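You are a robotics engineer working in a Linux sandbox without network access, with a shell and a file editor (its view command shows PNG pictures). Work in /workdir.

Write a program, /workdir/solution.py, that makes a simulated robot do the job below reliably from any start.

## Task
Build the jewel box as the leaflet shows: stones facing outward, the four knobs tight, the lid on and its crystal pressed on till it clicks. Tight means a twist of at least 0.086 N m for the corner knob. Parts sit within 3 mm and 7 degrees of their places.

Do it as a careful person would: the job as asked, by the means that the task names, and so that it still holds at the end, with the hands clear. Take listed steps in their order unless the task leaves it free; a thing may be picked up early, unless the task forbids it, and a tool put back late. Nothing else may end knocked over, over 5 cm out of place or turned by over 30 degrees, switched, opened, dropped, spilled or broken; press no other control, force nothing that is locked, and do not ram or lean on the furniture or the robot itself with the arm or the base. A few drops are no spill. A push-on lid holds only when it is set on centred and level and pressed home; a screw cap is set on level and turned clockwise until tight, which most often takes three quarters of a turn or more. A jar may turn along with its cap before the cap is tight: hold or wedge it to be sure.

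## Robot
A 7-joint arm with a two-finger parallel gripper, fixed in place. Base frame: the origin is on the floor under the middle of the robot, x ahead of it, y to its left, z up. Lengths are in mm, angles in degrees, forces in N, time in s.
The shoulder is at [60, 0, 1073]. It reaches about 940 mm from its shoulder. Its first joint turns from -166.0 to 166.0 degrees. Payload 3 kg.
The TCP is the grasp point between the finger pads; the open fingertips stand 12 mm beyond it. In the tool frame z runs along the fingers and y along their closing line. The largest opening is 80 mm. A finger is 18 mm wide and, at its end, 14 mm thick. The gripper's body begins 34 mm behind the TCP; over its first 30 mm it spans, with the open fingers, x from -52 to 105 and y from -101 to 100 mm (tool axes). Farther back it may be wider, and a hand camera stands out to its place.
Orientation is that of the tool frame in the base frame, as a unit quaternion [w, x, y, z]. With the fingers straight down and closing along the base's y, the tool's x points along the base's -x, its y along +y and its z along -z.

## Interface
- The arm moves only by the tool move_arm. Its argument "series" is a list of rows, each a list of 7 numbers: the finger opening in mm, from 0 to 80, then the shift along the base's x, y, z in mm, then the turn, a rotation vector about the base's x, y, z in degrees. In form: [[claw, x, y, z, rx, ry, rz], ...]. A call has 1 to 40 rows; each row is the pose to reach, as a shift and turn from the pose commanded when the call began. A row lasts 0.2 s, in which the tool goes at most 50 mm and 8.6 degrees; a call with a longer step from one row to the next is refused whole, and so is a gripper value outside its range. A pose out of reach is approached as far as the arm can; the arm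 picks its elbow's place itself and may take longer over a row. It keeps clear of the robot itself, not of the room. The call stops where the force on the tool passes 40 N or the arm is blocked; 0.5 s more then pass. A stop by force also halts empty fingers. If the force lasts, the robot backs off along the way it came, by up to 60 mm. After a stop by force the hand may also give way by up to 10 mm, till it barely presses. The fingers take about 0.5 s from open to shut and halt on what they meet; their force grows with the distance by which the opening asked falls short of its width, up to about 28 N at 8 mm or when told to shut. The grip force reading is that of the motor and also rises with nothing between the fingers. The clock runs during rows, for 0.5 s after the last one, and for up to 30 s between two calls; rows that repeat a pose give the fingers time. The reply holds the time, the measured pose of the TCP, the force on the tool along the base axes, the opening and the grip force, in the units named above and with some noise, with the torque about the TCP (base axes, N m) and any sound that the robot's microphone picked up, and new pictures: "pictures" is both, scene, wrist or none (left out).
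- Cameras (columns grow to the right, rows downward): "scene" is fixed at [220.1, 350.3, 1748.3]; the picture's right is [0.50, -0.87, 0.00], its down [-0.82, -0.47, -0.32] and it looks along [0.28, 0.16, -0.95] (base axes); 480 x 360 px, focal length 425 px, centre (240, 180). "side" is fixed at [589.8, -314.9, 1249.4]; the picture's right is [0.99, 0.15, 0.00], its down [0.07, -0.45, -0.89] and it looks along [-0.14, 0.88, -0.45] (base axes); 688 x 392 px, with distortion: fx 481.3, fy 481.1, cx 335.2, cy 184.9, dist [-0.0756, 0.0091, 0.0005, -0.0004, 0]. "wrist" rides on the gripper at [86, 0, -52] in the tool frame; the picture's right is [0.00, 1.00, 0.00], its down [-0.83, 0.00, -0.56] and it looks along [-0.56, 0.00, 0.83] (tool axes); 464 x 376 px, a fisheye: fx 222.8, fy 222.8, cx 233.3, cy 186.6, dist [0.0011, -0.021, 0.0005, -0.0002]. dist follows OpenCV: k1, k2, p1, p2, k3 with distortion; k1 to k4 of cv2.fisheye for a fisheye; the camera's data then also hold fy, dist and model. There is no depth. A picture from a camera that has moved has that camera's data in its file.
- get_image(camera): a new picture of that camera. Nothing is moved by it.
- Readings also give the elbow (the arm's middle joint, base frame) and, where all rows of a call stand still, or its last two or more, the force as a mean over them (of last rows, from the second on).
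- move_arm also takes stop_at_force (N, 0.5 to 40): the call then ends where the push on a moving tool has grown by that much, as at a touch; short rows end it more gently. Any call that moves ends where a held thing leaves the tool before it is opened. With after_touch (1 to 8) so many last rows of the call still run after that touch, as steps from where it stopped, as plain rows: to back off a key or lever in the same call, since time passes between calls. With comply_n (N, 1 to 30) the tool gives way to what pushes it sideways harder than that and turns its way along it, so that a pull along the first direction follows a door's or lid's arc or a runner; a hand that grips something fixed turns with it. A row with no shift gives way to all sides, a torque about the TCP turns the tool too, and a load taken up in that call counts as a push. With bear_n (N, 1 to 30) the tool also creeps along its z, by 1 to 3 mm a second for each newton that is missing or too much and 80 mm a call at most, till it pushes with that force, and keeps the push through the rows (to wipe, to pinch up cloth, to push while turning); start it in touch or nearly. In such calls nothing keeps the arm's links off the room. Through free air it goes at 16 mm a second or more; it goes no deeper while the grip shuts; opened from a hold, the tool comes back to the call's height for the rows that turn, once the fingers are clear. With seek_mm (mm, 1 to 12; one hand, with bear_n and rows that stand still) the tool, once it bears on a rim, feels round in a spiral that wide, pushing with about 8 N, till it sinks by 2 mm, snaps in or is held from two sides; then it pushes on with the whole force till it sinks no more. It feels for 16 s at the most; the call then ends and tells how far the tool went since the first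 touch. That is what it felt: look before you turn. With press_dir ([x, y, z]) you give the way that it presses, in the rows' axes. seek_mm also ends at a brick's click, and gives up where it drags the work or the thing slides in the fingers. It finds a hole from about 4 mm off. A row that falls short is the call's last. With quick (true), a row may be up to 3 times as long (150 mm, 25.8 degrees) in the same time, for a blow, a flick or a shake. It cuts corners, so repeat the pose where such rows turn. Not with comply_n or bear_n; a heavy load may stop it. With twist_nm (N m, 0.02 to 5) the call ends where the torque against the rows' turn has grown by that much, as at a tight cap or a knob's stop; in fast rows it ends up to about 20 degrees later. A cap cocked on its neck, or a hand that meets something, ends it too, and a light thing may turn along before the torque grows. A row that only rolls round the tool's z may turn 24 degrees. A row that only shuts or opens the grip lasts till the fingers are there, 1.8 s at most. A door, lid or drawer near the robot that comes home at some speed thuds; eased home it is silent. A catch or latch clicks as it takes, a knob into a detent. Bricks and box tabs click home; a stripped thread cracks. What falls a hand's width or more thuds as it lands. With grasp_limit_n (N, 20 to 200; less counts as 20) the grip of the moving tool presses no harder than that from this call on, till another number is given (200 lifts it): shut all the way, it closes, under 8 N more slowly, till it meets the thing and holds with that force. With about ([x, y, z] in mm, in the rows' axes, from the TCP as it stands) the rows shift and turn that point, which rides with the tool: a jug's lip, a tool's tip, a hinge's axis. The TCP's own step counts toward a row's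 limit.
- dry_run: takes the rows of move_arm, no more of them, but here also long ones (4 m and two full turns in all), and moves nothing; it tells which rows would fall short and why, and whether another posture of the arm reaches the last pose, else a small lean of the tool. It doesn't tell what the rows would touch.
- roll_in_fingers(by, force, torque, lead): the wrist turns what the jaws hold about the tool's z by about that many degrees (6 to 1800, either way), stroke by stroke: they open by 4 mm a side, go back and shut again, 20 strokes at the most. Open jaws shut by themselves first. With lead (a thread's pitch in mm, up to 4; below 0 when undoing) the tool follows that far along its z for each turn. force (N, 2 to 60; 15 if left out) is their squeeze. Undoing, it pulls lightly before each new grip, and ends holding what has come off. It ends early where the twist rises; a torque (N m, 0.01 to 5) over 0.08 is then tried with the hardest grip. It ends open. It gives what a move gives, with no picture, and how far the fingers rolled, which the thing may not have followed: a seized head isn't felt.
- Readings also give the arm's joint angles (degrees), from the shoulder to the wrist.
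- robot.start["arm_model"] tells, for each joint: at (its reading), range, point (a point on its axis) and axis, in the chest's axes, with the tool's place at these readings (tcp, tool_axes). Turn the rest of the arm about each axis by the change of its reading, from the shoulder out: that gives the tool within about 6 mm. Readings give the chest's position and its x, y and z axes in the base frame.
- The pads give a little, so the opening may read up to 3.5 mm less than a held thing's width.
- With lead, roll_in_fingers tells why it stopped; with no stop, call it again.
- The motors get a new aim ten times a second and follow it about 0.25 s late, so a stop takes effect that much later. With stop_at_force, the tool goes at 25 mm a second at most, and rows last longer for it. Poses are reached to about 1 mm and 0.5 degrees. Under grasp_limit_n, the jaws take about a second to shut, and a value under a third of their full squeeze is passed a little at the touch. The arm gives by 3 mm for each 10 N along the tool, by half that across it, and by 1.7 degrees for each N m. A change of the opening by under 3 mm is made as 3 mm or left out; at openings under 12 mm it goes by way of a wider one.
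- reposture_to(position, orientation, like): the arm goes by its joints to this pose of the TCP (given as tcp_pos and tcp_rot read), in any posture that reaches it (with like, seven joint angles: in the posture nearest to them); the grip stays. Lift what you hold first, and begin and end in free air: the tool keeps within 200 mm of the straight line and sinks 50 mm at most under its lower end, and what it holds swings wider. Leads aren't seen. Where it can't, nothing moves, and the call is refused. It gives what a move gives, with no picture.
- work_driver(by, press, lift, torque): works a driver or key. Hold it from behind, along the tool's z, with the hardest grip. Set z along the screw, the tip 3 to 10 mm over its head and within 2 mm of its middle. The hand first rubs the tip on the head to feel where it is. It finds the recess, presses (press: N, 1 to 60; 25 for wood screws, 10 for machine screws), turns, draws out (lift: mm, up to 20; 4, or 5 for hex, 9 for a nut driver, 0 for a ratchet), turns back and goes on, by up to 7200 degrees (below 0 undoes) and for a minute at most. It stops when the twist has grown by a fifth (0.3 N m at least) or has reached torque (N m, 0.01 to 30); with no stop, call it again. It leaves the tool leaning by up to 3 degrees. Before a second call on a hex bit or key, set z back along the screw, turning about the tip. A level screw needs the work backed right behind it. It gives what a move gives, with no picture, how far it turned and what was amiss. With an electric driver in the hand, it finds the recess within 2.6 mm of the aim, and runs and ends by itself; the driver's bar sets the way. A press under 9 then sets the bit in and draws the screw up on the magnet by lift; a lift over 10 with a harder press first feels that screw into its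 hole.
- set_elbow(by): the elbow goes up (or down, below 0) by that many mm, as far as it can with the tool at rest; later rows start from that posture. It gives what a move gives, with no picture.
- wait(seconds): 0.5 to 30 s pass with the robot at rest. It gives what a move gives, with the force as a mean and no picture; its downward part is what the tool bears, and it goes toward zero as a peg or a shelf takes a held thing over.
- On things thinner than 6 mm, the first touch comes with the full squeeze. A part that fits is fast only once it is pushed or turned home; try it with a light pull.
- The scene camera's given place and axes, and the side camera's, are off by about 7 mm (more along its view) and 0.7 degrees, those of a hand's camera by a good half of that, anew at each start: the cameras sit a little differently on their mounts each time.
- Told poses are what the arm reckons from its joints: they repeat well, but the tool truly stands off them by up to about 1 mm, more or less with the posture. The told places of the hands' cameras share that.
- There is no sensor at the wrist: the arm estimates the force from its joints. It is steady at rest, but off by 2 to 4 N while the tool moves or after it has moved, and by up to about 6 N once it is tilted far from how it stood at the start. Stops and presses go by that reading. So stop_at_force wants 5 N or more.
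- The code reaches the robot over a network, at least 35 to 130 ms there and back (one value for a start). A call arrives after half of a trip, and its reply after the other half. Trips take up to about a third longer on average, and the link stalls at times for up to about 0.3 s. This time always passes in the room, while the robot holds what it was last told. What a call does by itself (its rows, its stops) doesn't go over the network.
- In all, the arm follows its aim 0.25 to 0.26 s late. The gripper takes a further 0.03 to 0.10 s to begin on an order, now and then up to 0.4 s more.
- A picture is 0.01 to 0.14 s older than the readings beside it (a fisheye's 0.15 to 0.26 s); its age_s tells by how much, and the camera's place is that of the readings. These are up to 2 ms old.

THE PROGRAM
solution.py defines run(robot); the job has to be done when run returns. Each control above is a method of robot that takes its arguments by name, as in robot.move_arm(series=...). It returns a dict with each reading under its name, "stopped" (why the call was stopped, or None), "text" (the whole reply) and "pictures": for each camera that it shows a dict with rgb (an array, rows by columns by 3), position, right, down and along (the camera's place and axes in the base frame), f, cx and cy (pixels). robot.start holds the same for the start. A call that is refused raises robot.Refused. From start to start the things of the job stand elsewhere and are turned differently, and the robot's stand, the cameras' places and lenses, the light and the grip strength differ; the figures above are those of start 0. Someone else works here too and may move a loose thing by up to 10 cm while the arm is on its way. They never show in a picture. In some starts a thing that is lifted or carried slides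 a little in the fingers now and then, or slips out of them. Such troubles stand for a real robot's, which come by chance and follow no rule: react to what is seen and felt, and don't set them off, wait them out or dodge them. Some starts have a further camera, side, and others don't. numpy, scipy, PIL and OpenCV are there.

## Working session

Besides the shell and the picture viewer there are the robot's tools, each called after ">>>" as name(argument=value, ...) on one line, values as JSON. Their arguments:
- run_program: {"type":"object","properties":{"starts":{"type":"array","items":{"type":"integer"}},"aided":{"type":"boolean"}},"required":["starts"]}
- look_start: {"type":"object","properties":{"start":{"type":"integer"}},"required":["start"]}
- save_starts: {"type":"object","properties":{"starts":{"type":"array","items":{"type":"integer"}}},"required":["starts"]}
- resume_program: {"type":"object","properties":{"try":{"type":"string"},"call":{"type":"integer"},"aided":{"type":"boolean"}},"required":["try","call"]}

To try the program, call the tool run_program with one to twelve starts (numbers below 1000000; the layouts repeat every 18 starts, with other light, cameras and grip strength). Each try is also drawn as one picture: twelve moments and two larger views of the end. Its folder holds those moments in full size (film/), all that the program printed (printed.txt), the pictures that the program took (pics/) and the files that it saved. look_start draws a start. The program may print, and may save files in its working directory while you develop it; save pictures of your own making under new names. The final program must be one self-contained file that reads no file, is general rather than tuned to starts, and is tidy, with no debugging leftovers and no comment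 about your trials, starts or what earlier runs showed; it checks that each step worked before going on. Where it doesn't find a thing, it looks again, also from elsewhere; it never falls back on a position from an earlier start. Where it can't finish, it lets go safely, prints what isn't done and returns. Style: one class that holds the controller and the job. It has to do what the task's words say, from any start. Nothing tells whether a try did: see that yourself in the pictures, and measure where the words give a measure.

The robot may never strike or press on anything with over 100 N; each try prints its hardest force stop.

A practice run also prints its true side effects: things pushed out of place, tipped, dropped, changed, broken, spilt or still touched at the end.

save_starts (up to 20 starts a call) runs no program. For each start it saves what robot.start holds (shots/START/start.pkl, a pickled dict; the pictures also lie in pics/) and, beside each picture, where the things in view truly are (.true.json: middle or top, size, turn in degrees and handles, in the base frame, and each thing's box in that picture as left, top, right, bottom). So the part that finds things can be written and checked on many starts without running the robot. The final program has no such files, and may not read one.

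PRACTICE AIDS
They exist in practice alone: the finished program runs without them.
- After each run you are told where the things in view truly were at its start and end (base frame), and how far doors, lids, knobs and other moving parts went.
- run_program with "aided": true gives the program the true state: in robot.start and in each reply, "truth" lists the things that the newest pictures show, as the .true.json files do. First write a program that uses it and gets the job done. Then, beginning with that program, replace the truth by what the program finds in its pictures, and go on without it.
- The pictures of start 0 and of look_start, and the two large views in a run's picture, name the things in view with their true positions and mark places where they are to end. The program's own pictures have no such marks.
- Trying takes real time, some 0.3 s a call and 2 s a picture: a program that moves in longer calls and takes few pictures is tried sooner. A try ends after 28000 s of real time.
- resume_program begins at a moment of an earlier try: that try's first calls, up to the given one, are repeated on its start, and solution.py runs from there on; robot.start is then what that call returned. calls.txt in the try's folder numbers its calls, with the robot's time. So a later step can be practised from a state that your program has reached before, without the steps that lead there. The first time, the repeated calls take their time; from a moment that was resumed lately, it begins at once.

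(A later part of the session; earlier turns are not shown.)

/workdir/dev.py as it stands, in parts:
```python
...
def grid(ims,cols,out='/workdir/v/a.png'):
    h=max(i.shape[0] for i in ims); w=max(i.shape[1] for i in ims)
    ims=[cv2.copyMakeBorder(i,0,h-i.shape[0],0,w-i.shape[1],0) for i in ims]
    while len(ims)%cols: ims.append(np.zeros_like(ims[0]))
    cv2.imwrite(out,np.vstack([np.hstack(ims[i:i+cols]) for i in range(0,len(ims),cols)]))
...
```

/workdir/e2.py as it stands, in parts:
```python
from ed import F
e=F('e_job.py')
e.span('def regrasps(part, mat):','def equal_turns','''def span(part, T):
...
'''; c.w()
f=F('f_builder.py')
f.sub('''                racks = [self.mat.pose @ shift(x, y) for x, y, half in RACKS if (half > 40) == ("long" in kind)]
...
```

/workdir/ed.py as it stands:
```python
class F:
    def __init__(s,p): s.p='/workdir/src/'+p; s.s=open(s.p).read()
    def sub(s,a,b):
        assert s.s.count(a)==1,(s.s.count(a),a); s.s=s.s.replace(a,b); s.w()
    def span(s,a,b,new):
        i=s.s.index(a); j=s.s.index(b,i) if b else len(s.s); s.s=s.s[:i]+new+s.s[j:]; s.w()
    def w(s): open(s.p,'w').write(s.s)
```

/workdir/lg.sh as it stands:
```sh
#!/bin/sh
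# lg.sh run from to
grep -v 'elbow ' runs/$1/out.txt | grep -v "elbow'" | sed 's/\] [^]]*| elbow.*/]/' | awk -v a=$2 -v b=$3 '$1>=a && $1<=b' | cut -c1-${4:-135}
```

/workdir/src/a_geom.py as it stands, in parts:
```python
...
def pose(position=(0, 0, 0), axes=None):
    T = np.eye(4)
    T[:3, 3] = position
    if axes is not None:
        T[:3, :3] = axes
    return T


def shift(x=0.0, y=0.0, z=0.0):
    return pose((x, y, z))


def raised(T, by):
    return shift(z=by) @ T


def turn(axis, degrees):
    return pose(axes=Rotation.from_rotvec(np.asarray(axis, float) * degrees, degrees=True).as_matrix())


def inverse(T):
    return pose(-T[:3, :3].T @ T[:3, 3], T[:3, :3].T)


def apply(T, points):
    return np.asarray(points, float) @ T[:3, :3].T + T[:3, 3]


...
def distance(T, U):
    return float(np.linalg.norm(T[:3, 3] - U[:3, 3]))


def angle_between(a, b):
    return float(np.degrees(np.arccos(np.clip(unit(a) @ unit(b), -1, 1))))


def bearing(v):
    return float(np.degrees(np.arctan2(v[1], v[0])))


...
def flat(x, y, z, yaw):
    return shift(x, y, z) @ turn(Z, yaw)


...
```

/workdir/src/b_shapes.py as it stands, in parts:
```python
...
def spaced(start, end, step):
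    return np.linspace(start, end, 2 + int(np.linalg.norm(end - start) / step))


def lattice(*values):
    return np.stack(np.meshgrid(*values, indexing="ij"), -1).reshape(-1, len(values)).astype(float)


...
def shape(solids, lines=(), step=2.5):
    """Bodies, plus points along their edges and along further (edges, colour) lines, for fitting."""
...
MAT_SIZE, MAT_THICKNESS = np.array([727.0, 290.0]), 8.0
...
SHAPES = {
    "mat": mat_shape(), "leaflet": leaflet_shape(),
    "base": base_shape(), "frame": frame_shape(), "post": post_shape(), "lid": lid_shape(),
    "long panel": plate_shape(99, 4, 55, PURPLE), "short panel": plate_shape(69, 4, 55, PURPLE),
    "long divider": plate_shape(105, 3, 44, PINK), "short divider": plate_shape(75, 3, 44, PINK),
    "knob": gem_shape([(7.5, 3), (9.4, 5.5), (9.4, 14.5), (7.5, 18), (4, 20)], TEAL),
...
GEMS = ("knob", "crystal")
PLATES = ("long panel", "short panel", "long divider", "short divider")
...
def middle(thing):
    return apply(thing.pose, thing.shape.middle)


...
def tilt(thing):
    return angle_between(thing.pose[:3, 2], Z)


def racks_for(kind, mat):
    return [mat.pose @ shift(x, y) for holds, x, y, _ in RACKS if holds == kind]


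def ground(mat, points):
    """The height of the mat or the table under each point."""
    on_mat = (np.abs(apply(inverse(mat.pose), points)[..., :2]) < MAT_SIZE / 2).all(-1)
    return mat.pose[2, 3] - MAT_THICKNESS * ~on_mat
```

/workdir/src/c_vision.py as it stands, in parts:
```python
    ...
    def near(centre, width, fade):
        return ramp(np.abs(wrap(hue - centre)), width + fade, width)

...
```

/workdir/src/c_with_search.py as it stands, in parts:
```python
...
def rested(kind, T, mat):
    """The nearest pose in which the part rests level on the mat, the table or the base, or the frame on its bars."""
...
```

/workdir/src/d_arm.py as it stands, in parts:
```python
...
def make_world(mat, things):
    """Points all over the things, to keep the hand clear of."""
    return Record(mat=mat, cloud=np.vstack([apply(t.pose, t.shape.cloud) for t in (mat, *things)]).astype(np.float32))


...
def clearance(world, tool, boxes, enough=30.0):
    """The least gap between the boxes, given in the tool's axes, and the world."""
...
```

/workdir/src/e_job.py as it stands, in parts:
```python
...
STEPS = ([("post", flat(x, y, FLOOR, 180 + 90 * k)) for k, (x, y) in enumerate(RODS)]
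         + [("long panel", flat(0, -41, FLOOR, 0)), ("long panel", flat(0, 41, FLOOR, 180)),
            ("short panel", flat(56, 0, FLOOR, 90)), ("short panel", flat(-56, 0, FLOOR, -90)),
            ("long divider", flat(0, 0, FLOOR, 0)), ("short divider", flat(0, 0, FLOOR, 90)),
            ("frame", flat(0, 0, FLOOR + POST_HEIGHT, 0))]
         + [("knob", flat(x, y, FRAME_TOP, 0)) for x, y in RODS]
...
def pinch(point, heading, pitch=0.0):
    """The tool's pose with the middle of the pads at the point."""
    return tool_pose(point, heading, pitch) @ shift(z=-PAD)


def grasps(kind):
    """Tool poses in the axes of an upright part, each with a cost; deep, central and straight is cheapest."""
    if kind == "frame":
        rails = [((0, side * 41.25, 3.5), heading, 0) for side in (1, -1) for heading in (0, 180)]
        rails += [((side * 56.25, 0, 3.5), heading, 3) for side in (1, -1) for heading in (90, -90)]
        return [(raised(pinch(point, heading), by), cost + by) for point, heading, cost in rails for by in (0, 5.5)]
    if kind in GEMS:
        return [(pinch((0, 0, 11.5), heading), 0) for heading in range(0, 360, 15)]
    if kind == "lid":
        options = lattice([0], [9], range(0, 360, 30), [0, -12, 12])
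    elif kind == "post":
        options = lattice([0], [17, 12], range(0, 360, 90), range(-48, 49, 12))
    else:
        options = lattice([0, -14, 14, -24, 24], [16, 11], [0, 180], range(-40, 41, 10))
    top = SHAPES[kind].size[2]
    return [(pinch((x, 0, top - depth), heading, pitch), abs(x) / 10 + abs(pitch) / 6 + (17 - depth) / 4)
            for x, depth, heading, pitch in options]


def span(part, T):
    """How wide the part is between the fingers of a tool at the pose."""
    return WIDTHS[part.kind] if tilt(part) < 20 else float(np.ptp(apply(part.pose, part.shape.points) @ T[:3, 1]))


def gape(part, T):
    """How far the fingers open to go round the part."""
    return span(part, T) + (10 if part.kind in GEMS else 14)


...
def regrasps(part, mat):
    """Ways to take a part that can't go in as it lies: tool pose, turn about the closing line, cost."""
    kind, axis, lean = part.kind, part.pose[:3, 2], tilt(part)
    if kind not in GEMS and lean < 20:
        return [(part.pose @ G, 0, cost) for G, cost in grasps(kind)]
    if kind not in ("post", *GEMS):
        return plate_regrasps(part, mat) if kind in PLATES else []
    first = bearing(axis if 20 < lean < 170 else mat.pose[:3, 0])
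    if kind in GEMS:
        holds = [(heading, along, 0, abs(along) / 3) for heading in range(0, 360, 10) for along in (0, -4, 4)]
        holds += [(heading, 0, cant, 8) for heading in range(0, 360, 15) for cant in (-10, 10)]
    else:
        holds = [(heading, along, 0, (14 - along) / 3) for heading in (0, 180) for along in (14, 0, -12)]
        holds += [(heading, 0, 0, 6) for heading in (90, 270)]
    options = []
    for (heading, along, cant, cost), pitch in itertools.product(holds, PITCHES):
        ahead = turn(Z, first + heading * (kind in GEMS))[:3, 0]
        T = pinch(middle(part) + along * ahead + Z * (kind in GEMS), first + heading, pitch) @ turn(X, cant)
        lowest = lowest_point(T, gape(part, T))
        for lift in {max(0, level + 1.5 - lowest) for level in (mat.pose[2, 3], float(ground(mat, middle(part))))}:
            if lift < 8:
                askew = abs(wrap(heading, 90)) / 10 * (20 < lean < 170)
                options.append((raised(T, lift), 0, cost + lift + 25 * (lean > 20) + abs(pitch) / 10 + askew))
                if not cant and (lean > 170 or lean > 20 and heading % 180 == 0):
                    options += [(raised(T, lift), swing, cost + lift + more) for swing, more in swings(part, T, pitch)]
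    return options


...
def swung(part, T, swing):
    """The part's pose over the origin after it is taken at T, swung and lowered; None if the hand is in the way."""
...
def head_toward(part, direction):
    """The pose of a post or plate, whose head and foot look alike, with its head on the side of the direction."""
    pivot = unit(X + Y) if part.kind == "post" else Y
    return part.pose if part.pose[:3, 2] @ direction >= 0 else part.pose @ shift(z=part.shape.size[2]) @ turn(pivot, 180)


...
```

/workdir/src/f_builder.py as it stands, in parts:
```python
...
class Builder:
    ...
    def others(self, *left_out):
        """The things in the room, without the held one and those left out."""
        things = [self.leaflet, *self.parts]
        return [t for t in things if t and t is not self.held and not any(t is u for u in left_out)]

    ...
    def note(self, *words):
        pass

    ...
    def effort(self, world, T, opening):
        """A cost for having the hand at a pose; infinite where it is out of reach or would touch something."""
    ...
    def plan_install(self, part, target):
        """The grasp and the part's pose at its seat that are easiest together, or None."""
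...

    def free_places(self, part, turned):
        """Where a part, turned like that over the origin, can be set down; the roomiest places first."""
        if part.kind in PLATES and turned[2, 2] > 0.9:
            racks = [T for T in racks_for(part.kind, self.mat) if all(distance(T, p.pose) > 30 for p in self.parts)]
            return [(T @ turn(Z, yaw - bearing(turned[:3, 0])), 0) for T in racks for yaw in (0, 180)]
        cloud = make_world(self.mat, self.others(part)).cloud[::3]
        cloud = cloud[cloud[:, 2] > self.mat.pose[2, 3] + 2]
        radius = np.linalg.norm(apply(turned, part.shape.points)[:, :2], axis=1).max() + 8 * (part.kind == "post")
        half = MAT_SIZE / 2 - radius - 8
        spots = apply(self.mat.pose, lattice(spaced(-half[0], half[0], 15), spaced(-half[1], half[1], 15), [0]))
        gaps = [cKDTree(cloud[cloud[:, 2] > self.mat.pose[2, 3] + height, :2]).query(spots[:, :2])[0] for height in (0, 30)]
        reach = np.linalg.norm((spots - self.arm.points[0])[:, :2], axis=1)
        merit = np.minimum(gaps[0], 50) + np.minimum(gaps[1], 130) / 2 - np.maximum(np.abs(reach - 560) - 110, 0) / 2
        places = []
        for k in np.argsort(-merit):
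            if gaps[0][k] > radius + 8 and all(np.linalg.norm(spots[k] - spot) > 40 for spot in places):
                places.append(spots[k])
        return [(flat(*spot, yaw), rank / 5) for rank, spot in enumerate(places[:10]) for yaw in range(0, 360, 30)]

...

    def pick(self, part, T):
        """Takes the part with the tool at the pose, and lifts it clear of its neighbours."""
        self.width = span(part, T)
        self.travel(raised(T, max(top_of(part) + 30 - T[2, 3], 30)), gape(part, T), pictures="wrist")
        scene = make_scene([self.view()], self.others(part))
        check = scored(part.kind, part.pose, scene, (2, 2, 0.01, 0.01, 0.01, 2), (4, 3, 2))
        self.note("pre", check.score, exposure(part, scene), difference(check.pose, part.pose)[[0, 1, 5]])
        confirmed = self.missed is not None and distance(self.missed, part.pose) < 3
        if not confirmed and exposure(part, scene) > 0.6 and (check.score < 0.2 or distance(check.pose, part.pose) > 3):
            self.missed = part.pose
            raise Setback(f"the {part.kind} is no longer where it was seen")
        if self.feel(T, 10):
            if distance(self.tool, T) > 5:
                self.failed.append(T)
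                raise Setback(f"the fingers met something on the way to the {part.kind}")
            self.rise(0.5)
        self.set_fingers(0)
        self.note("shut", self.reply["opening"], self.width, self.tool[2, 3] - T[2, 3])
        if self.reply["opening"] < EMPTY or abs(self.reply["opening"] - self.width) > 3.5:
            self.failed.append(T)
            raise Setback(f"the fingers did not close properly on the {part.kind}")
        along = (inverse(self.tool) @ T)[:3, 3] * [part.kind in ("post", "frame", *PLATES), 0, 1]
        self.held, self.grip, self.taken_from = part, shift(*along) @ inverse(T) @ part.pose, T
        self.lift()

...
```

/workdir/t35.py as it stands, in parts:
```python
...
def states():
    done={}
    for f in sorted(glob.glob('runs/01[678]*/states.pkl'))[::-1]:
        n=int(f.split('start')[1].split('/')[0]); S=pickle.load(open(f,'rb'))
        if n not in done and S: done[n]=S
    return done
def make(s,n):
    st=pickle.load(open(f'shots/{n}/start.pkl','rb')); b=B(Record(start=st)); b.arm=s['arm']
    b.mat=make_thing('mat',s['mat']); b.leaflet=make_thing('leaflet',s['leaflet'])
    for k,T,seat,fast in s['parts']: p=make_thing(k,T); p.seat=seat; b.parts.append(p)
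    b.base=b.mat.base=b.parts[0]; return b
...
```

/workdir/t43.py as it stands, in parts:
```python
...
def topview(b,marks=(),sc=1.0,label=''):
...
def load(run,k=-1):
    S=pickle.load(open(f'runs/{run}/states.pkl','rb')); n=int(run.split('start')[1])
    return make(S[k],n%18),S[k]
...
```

```bash
cd /workdir && sh lg.sh 019_start1811 1770 1950 330; grep -n -B3 -A3 "^[0-9]* 109[0-9]" runs/019_start1803/calls.txt | head -20
```

```text
1771 base 0.62 0.54 0.46 [-0.5 -0.7 -0.2] 
1771 verify 0.69 [-0.8 -0.9  0.6  0.1 -0.1 -0.1] 
1771 == lid:15 t 3742 
1783 seen lid True 0.85 moved 4 at [172.7 310.6 759.5] tilt 9 
1783 plan 11.26 
1789 pre 0.90 0.90 [-1.5  0.3 -0.1] 
1792 !! stopped in row 8: the force on the tool passed its limit at 47 N (the readings are from after the stop); the commanded pose is now the measured one None [170.8 309.9 770.6] [-0.5 -0.3 -0.1] [ 33.9  16.6  29.9 157.4 -82.6  23.1   7. ] [] 
1793 !! stopped in row 1: the force on the tool passed its limit at 46 N (the readings are from after the stop); the commanded pose is now the measured one None [170.6 309.8 770.6] [ 0.4 -0.4 -1.5] [ 33.9  16.6  29.9 157.5 -82.6  23.1   7. ] [] 
1793 SETBACK the arm stopped on its way: stopped in row 1: the force on the tool passed its limit at 46 N (the readings are from after the stop); the commanded pose is now the measured one [170.6 309.8 770.6] [ 33.9  16.6  29.9 157.5 -82.6  23.1   7. ]  -0.0002, 1.0]] | stops so far: 2, the hardest at 47 N | stopped in row 1: th
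1795 == lid:15 t 3765 
1809 seen lid True 0.84 moved 1 at [173.  310.2 759.2] tilt 8 
1809 plan 11.30 
1815 pre 0.88 0.90 [-1.5  0.6  0. ] 
1820 shut 17.20 17.50 2.70 
1827 grip 0.00 0.79 0.79 
1827 base 0.72 0.61 0.61 [-0.7 -0.1 -0.1] 
1833 grip 17.00 0.76 0.78 
1833 lower 3.88 [-0.3  0.5  0.3] [0.5 0.  0.2] 
1846 !! stopped in row 3: the force on the tool passed its limit at 40 N (the readings are from after the stop); the commanded pose is now the measured one None [364.5 431.8 845.2] [-0.2  1.2  0.2] [ 35.2  23.6  19.1 122.9  -7.5  46.5  15.3] [] 
1846 seek stopped in row 3: the force on the tool passed its limit at 40 N (the readings are from after the stop); the commanded pose is now the measured one 
1848 lower -0.92 [-1.2 -2.  -3.4] [-1.2  0.8  2.8] 
1858 base 0.80 0.66 0.66 [ 0.2 -0.3 -0. ] 
1858 verify 0.81 [ 0.3 -0.5  0.4 -0.4  0.  -0.2] 
1858 == crystal:16 t 3899 
1871 seen crystal True 0.80 moved 3 at [467.2  54.6 758.4] tilt 0 
1871 plan 1.18 
1878 pre 0.82 1.00 [ 0.2 -0.1  0.3] 
1882 shut 20.80 21.30 -0.27 
1888 grip 0.00 0.79 0.79 
1888 base 0.88 0.70 0.85 [-0.2 -0.8 -0.1] 
1892 lower 1.73 [-0.2  0.  -0.1] [-0.7  1.   1.6] 
1894 !! None snap [365.  432.6 857. ] [-8.3 -9.1 28.8] [ 16.5  21.9  36.8 130.9 -23.9  33.2 -20.7] [] 
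1894 press 0.13 snap 
1907 base 0.79 0.65 0.67 [0.2 0.2 0. ] 
1907 verify 0.89 [ 0.3 -0.4  0.3  0.2 -0.   0.9] 
283-283 1081.1 s move_arm
284-284 1083.2 s move_arm
285-285 1088.8 s move_arm
286:286 1090.8 s move_arm
287:287 1093.6 s move_arm
288:288 1094.8 s move_arm
289:289 1096.3 s move_arm
290:290 1098.3 s move_arm
291-291 1102.3 s move_arm
292-292 1107.0 s move_arm
293-293 1109.7 s move_arm
```

```bash
cd /workdir && cat > t46.py <<'E'
import glob,re,numpy as np,collections
for f in sorted(glob.glob('runs/01[6789]*/out.txt')):
    L=open(f).read().split('\n'); step=''; pr=[]; z=''; ev=[]; n=0
    for i,l in enumerate(L):
        w=l.split()
        if len(w)<2: continue
        if w[1]=='==': step=l.split('== ')[1].split(' t ')[0]
        if w[1]=='probe' and 'knob' not in step: pr.append(float(w[2]))
        if w[1]=='mount': z=l[l.index('mount'):l.index('parts')]
        if w[1]=='lower':
            n+=1
            if i+1<len(L) and any(' seek ' in x for x in L[i+1:i+3]) and not any(' seek ' in x for x in L[i-2:i]): ev.append([step,w[2]])
            elif any(' seek ' in x for x in L[i-2:i]) and ev: ev[-1].append(w[2])
    print(f[5:-8],z[:95],np.round(pr,1),n,ev)
E
python t46.py
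```

```text
016_start1 mount [ 4.3  3.4  2.6  0.4  0.2 -0.1] base [ 1.  -0.  -0.5] yaw -0.3 tilt 0/0  [] 27 [['long panel:5', '39.00', '33.59', '-7.89'], ['long panel:5', '50.90', '35.01', '16.54', '14.49', '0.06'], ['short panel:6', '56.50', '1.01'], ['short panel:7', '56.50', '0.51']]
016_start5 mount [ 3.7 -1.8  1.2  0.4 -0.3  0.4] base [ 0.5  0.3 -0.5] yaw 0.1 tilt 0/0  [] 3 []
017_start13 mount [ 1.2  0.8 -5.6 -0.1  0.   0.5] base [-0.7  0.1  0.4] yaw 0.1 tilt 0/0  [0.6] 22 [['long divider:8', '21.00', '19.00'], ['short divider:9', '19.77', '-0.75']]
017_start16 mount [ 1.9 -0.  -3.2 -0.  -0.3  0.1] base [-0.5 -0.3 -0.8] yaw 0.2 tilt 0/0  [] 17 []
017_start17 mount [-0.2  4.9 -4.1  0.6  0.4 -0.1] base [-0.6 -0.9 -0.6] yaw -0.3 tilt 0/0  [] 17 []
017_start2 mount [ 0.9 -3.4  2.  -0.4 -0.2  0.2] base [ 0.3 -0.5 -1.2] yaw -0.3 tilt 0/0  [] 8 []
017_start7 mount [-5.3  2.4 -0.7  0.2  0.4 -0.6] base [-0.1  0.2  0.1] yaw 0.4 tilt 0/0  [35.4] 11 [['long panel:5', '69.69', '48.02', '26.12', '15.40', '15.21']]
017_start8 mount [-0.4 -0.4  1.6 -0.1  0.3 -0. ] base [-0.7  0.1  0. ] yaw -0.1 tilt 0/0  [] 6 []
018_start10 mount [-2.2 -1.6  6.9  0.3  0.3  0. ] base [ 0.1  0.1 -0.7] yaw 0.6 tilt 0/0  [1.7 1.5 1.8 1.4 1.3 1.2] 18 []
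018_start11 mount [ 5.2  4.3 -3.2  0.  -0.3  0.3] base [ 0.6  1.5 -0.4] yaw -0.8 tilt 0/0  [] 3 []
018_start12 mount [-0.8 -5.7 -7.9 -0.   0.3  0.3] base [0.2 0.4 0.4] yaw 0.1 tilt 0/0  [0.8 1.  0.9 0.9 0.7 0.4] 19 [['post:2', '5.38', '0.69'], ['short divider:9', '3.31', '0.20']]
018_start14 mount [ 4.4 -1.4 -3.7  0.7  0.3 -0.3] base [ 0.3  0.2 -0.4] yaw -0.3 tilt 0/0  [1.4 1.8 1.6 1.6 1.4 1.5] 20 [['crystal:16', '3.44', '3.34'], ['crystal:16', '7.14', '2.44']]
018_start15  [] 0 []
018_start2 mount [ 0.4 -3.   1.5 -0.4  0.   0. ] base [ 0.3 -0.4 -0.5] yaw -0.1 tilt 0/0  [1.3 1.4 1.6 1.5 1.4 1.3] 19 []
018_start4 mount [ 1.6  0.4 -5.  -0.1 -0.   0.6] base [-0.4 -0.6 -0.8] yaw -0.5 tilt 0/0  [1.5 1.6 1.7 1.7 1.6 1.5] 19 [['short panel:6', '17.45', '16.86'], ['lid:15', '5.21', '-0.09']]
018_start6 mount [-4.  -1.3 -3.4  0.3  0.1 -0.1] base [ 0.6 -0.2 -0.6] yaw 0.2 tilt 0/0  [1.6 1.6 1.5 1.5 1.3 1.3] 17 []
018_start7 mount [-4.5  2.6 -1.1  0.2  0.  -0.1] base [-0.1  0.1  0.4] yaw -0.1 tilt 0/0  [0.6 0.4 0.6 0.7 0.5 0.2] 18 []
018_start9 mount [ 2.9  2.7  0.6 -0.1  0.1  0. ] base [ 0.2 -0.  -0.7] yaw 0.2 tilt 0/0  [1.5 1.5 1.9 1.5 1.2 1.2] 18 [['short divider:9', '14.07', '0.09']]
019_start1800 mount [ 0.8  5.9 -2.3  0.  -0.2 -0. ] base at [531.1 543.1 790.5] tilt 0  [ 0.   0.3  0.3 -0.4 -0.  -0.1] 17 []
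019_start1801 mount [ 0.8 -2.4 -1.5 -0.  -0.2  0.1] base at [429.1 350.7 791. ] tilt 0  [-0.   0.1  0.1  0.3 -0.2 -0. ] 17 []
019_start1803 mount [ 4.  -0.7  6.3  0.2  0.1 -0.4] base at [495.9 458.  790.6] tilt 0  [0.5 0.1 0.4 0.6 0.3 0.2] 17 []
019_start1805 mount [ 4.1 -2.6  4.2 -0.2 -0.3  0.6] base at [335.3 463.8 790.6] tilt 0  [] 3 []
019_start1808 mount [ 3.1 -1.3 -0.4 -0.1 -0.4  0.4] base at [343.  449.2 790.7] tilt 0  [-0.   0.2  0.4  0.4  0.1  0.1] 16 [['knob:12', '8.80', '6.00']]
019_start1809 mount [-1.4 -1.9 -9.6 -0.   0.4 -0.3] base at [511.4 448.9 790.7] tilt 0  [] 3 []
019_start1811 mount [ 2.9  1.7 -7.7 -0.  -0.2  0.5] base at [368.6 436.4 789.6] tilt 0  [1.8 1.9 2.  1.8 1.6 1.5] 37 [['post:2', '4.59', '-0.51'], ['long panel:4', '55.53', '45.64', '39.71', '34.80'], ['long panel:4', '10.66', '5.36'], ['long panel:4', '5.16', '4.46'], ['long panel:4', '55.53', '46.02', '37.48'], ['long panel:4', '7.36', '5.26'], ['long panel:4', '4.66', '4.36'], ['long divider:8', '3.50', '-0.39'], ['short divider:9', '20.24', '-0.47'], ['frame:10', '6.17', '0.28'], ['lid:15', '3.88', '-0.92']]
019_start1813 mount [-1.   5.   4.2 -0.2 -0.4  0.1] base at [259.5 522.3 791. ] tilt 0  [] 3 []
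019_start1815 mount [ 6.1 -1.6  1.3  0.2  0.3  0. ] base at [455.4 574.6 790.8] tilt 0  [-0.1  0.3  0.8  0.1  0.1 -0.1] 17 []
019_start1817 mount [-4.3 -3.3 -7.2  0.3 -0.   0. ] base at [342.9 519.9 790.7] tilt 0  [0.2 0.5 0.3 0.4 0.1 0.4] 17 []
```

```bash
cd /workdir && cp -r src src_019 && python - <<'E'
from ed import F
f=F('f_builder.py')
f.span('    def free_places(self, part, turned):','    def pick(self, part, T):','''    def free_spots(self, part):
        """Points of the mat for setting the part down, the roomiest first."""
        cloud = make_world(self.mat, self.others(part)).cloud[::3]
        half = MAT_SIZE / 2 - 20
        spots = apply(self.mat.pose, lattice(spaced(-half[0], half[0], 10), spaced(-half[1], half[1], 10), [0]))
        gaps = [cKDTree(cloud[cloud[:, 2] > self.mat.pose[2, 3] + height, :2]).query(spots[:, :2])[0] for height in (2, 30)]
        reach = np.linalg.norm((spots - self.arm.points[0])[:, :2], axis=1)
        merit = np.minimum(gaps[0], 50) + np.minimum(gaps[1], 130) / 2 - np.maximum(np.abs(reach - 560) - 110, 0) / 2
        chosen = []
        for k in np.argsort(-merit):
            if gaps[0][k] > 19 and len(chosen) < 24 and all(np.linalg.norm(spots[k] - spot) > 30 for spot in chosen):
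                chosen.append(spots[k])
        return chosen

    def free_places(self, part, turned, spots, world):
        """Poses, with costs, in which the part can be set down when it is turned like that over the origin."""
        if part.kind in PLATES and turned[2, 2] > 0.9:
            racks = [T for T in racks_for(part.kind, self.mat) if all(distance(T, p.pose) > 30 for p in self.parts)]
            yield from ((T @ turn(Z, yaw - bearing(turned[:3, 0])) @ turned, 0) for T in racks for yaw in (0, 180))
            return
        outline = np.array([[part.shape.points.min(0), part.shape.points.max(0)]])
        for (rank, spot), yaw in itertools.product(enumerate(spots), range(0, 360, 30)):
            if clearance(world, raised(flat(*spot, yaw) @ turned, 6), outline, 8) > 6.5:
                yield flat(*spot, yaw) @ turned, rank / 5

    def shifts(self, part, options, bound):
        """Ways to take the part and set it down again that cost less than bound(): the cost and both tool poses."""
        source, goal = make_world(self.mat, self.others()), make_world(self.mat, self.others(part))
        spots, tried = self.free_spots(part), []
        for T, swing, cost in sorted(options, key=lambda option: option[2]):
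            if cost >= bound() or tried.count(swing == 0) > 10 or (turned := swung(part, T, swing)) is None:
                continue
            if (cost := cost + self.effort(source, T, gape(part, T))) < bound():
                tried.append(swing == 0)
                for place, more in self.free_places(part, turned, spots, goal):
                    U = place @ inverse(part.pose) @ T
                    if cost + more >= bound():
                        break
                    if (total := cost + more + self.effort(goal, U, span(part, T) + 9)) < bound():
                        yield total, T, U

    def stranded(self, part, T):
        """Whether the part, left lying at the pose, could not be swung up from there."""
        before, part.pose = part.pose, T
        way = next(self.shifts(part, [option for option in regrasps(part, self.mat) if option[1]], lambda: 22), None)
        part.pose = before
        return way is None

    def plan_regrasp(self, part):
        """The tool's poses for taking the part and for setting it down, better turned or better placed; or None."""
        best, checked = (np.inf, None), {}
        for cost, T, U in self.shifts(part, regrasps(part, self.mat), lambda: best[0]):
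            after = U @ inverse(T) @ part.pose
            if after[2, 2] < 0.5 and (part.kind not in GEMS or abs(after[2, 2] - part.pose[2, 2]) < 0.05):
                key = after.round(1).tobytes()
                if key not in checked and len(checked) < 150:
                    checked[key] = self.stranded(part, after)
                cost += 15 * checked.get(key, True)
            best = min(best, (cost, (T, U)), key=lambda plan: plan[0])
        self.note("regrasp", best[0], tilt(part), best[1] and [angle_between(T[:3, 2], -Z) for T in best[1]], len(checked))
        return best[1]

''')
e=F('e_job.py')
e.sub('''        options = lattice([0], [9], range(0, 360, 30), [0, -12, 12])
    elif kind == "post":''','''        return [(pinch((0, 0, 19 + abs(pitch) / 12), heading, pitch), abs(pitch) / 6)
                for heading, pitch in lattice(range(0, 360, 15), [0, -12, 12, -22, 22, 32])]
    if kind == "post":''')
e.sub('''        for lift in {max(0, level + 1.5 - lowest) for level in (mat.pose[2, 3], float(ground(mat, middle(part))))}:
            if lift < 8:
''','''        under = float(ground(mat, middle(part)))
        for lift in {max(0, level + 1.5 - lowest) for level in (under, mat.pose[2, 3], under + 12 * (kind == "post"))}:
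            if lift < (12 if kind == "post" else 8):
''')
E
cat > t47.py <<'E'
from t43 import *
def chain(b,p,seat,n=5):
    out=[]
    for _ in range(n):
        if tilt(p)<20 and b.plan_install(p,b.base.pose@seat): return out+['I%.0f'%b.w[1]]
        plan=b.plan_regrasp(p)
        if not plan: return out+['X']
        out.append('R%.0f(%s)'%(b.w[1],b.w[4])); T,U=plan
        g=globals().get('squared'); P=g(p,T) if g else p.pose
        P=U@inverse(T)@P
        if p.kind in GEMS:
            lean=angle_between(P[:3,2],Z); c=apply(P,p.shape.middle); rest=min((0,90,118,180),key=lambda r:abs(r-lean)) if lean>35 else 0
            P=flat(*c,bearing(P[:3,2]))@turn(Y,rest)@shift(*-p.shape.middle); P=raised(P,b.mat.pose[2,3]-apply(P,p.shape.points)[:,2].min())
        else: P=rested(p.kind,P,b.mat)
        p.pose=P
        if p.kind=='post' and tilt(p)>160: p.pose=head_toward(p,Z)
    return out+['X']
if __name__=='__main__':
  for run in ('019_start1805','019_start1808','019_start1809','019_start1813'):
    b,s=load(run); kind,seat=STEPS[s['step']]; p=[p for p in b.loose if p.kind==kind][0]
    t=time.time(); print(run,chain(b,p,seat),'%.1f'%(time.time()-t),flush=True)
E
python t47.py
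```

```text
019_start1805 ['R35(10)', 'R5(0)', 'I0'] 1.7
019_start1808 ['I8'] 1.1
019_start1809 ['R47(1)', 'R9(0)', 'I0'] 0.5
019_start1813 ['R31(5)', 'R6(0)', 'I0'] 1.7
```

```bash
cd /workdir && cat > t48.py <<'E'
from t47 import *
def allstates():
    D={}
    for f in sorted(glob.glob('runs/01[6789]*/states.pkl')):
        n=int(f.split('start')[1].split('/')[0])%18
        if '1813' in f: continue
        for s in pickle.load(open(f,'rb')): D[n,s['step']]=s
    return D
if __name__=='__main__':
    D=allstates(); seed=int(sys.argv[1]); N=int(sys.argv[2]); kinds=sys.argv[3].split(','); fails=0; t0=time.time(); ims=[]
    for trial in ([int(x) for x in sys.argv[4].split(',')] if len(sys.argv)>4 else range(N)):
        rng=np.random.default_rng(seed*1000+trial)
        kind=str(rng.choice(kinds)); keys=[k for k in sorted(D) if STEPS[k[1]][0]==kind]; n,step=keys[rng.integers(len(keys))]
        b=make(D[n,step],n); c=[q for q in b.loose if q.kind==kind]
        if not c: continue
        p=c[rng.integers(len(c))]; seat=STEPS[step][1]; old=middle(p)
        tree=cKDTree(make_world(b.mat,b.others(p)).cloud); drop=rng.random()<.6
        for _ in range(300):
            at=old+(b.base.pose[:3,3]-old)*rng.random()*drop+np.r_[rng.normal(0,35 if drop else 50,2),0]
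            lean=float(rng.choice({'post':[0,90,90,90],'lid':[0],'frame':[0]}.get(kind,[0,90,90,118]))) if drop else (0 if tilt(p)<20 else 90)
            T=flat(*at,rng.uniform(0,360))@turn(Y,lean)@shift(*-SHAPES[kind].middle)
            pts=apply(T,p.shape.points); g=ground(b.mat,pts)
            if np.ptp(g)>0: continue
            p.pose=raised(T,g[0]-pts[:,2].min()); q=apply(inverse(b.leaflet.pose),middle(p))
            if q[2]<0 and abs(q[0])<225 or apply(inverse(b.mat.pose),middle(p))[1]<-200: continue
            if (np.abs(apply(inverse(b.base.pose),middle(p))[:2])<(71,56)).all(): continue
            if tree.query(apply(p.pose,p.shape.cloud))[0].min()>4: break
        else: continue
        P=p.pose; t=time.time(); r=chain(b,p,seat); t=time.time()-t
        if r[-1]=='X' or t>40:
            fails+=r[-1]=='X'; p.pose=P; near=min(b.others(p),key=lambda t:cKDTree(apply(t.pose,t.shape.cloud)).query(middle(p))[0])
            print(trial,r,n,step,kind,lean,'drop' if drop else 'move','mat',apply(inverse(b.mat.pose),middle(p))[:2].round(),'r%.0f'%np.hypot(*(middle(p)[:2]-[60,0])),near.kind,'%.0f'%cKDTree(apply(near.pose,near.shape.cloud)).query(middle(p))[0],'t%.0f'%t,flush=True)
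            ims.append(topview(b,[(middle(p),(0,0,255))],sc=.62,label='%d %s %d'%(trial,kind,lean)))
    print(fails,'of',N,time.time()-t0)
    if ims: grid(ims[:12],3,f'v/f{seed}.png')
E
timeout 560 python t48.py 1 100 post > a.txt 2>&1 & timeout 560 python t48.py 2 100 knob,knob,crystal,lid,frame; wait; cat a.txt
```

```text
0 ['X'] 10 14 knob 0 move mat [ 51. 186.] r754 leaflet 26 t6
6 ['X'] 15 14 knob 0.0 drop mat [114. 158.] r745 leaflet 44 t6
9 ['X'] 3 10 frame 0 move mat [433. 168.] r847 leaflet 189 t0
14 ['X'] 16 13 knob 90.0 drop mat [ 44. 166.] r668 base 40 t6
38 ['X'] 12 10 frame 0 move mat [183.  46.] r665 knob 83 t0
60 ['X'] 17 13 knob 118.0 drop mat [194.  55.] r552 base 123 t2
62 ['X'] 16 10 frame 0.0 drop mat [183.  43.] r566 knob 83 t0
66 ['X'] 0 10 frame 0 move mat [303. 244.] r935 leaflet 68 t0
69 ['X'] 6 12 knob 118.0 drop mat [248. -62.] r498 knob 80 t2
71 ['X'] 16 13 knob 118.0 drop mat [154.   8.] r524 base 81 t2
10 of 100 224.93426990509033
11 ['X'] 5 0 post 90.0 drop mat [13. -6.] r463 base 20 t0
12 ['X'] 13 1 post 90 move mat [-51. 173.] r721 leaflet 34 t0
18 ['X'] 16 0 post 90.0 drop mat [-166. -126.] r425 long panel 23 t0
23 ['X'] 4 2 post 0 move mat [-138. -122.] r481 long panel 20 t0
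26 ['X'] 11 0 post 90.0 drop mat [-125.  113.] r607 long divider 32 t0
30 ['X'] 6 2 post 90.0 drop mat [-99. -43.] r575 long panel 34 t0
50 ['X'] 6 0 post 90.0 drop mat [-146.   26.] r658 long panel 35 t0
65 ['X'] 16 2 post 90.0 drop mat [-114.  -48.] r477 long panel 35 t0
82 ['X'] 10 2 post 90.0 drop mat [141.   0.] r566 base 34 t0
93 ['X'] 15 2 post 90.0 drop mat [108.  38.] r627 knob 28 t0
99 ['X'] 3 3 post 90.0 drop mat [184.  48.] r636 frame 39 t0
11 of 100 43.63023281097412
```

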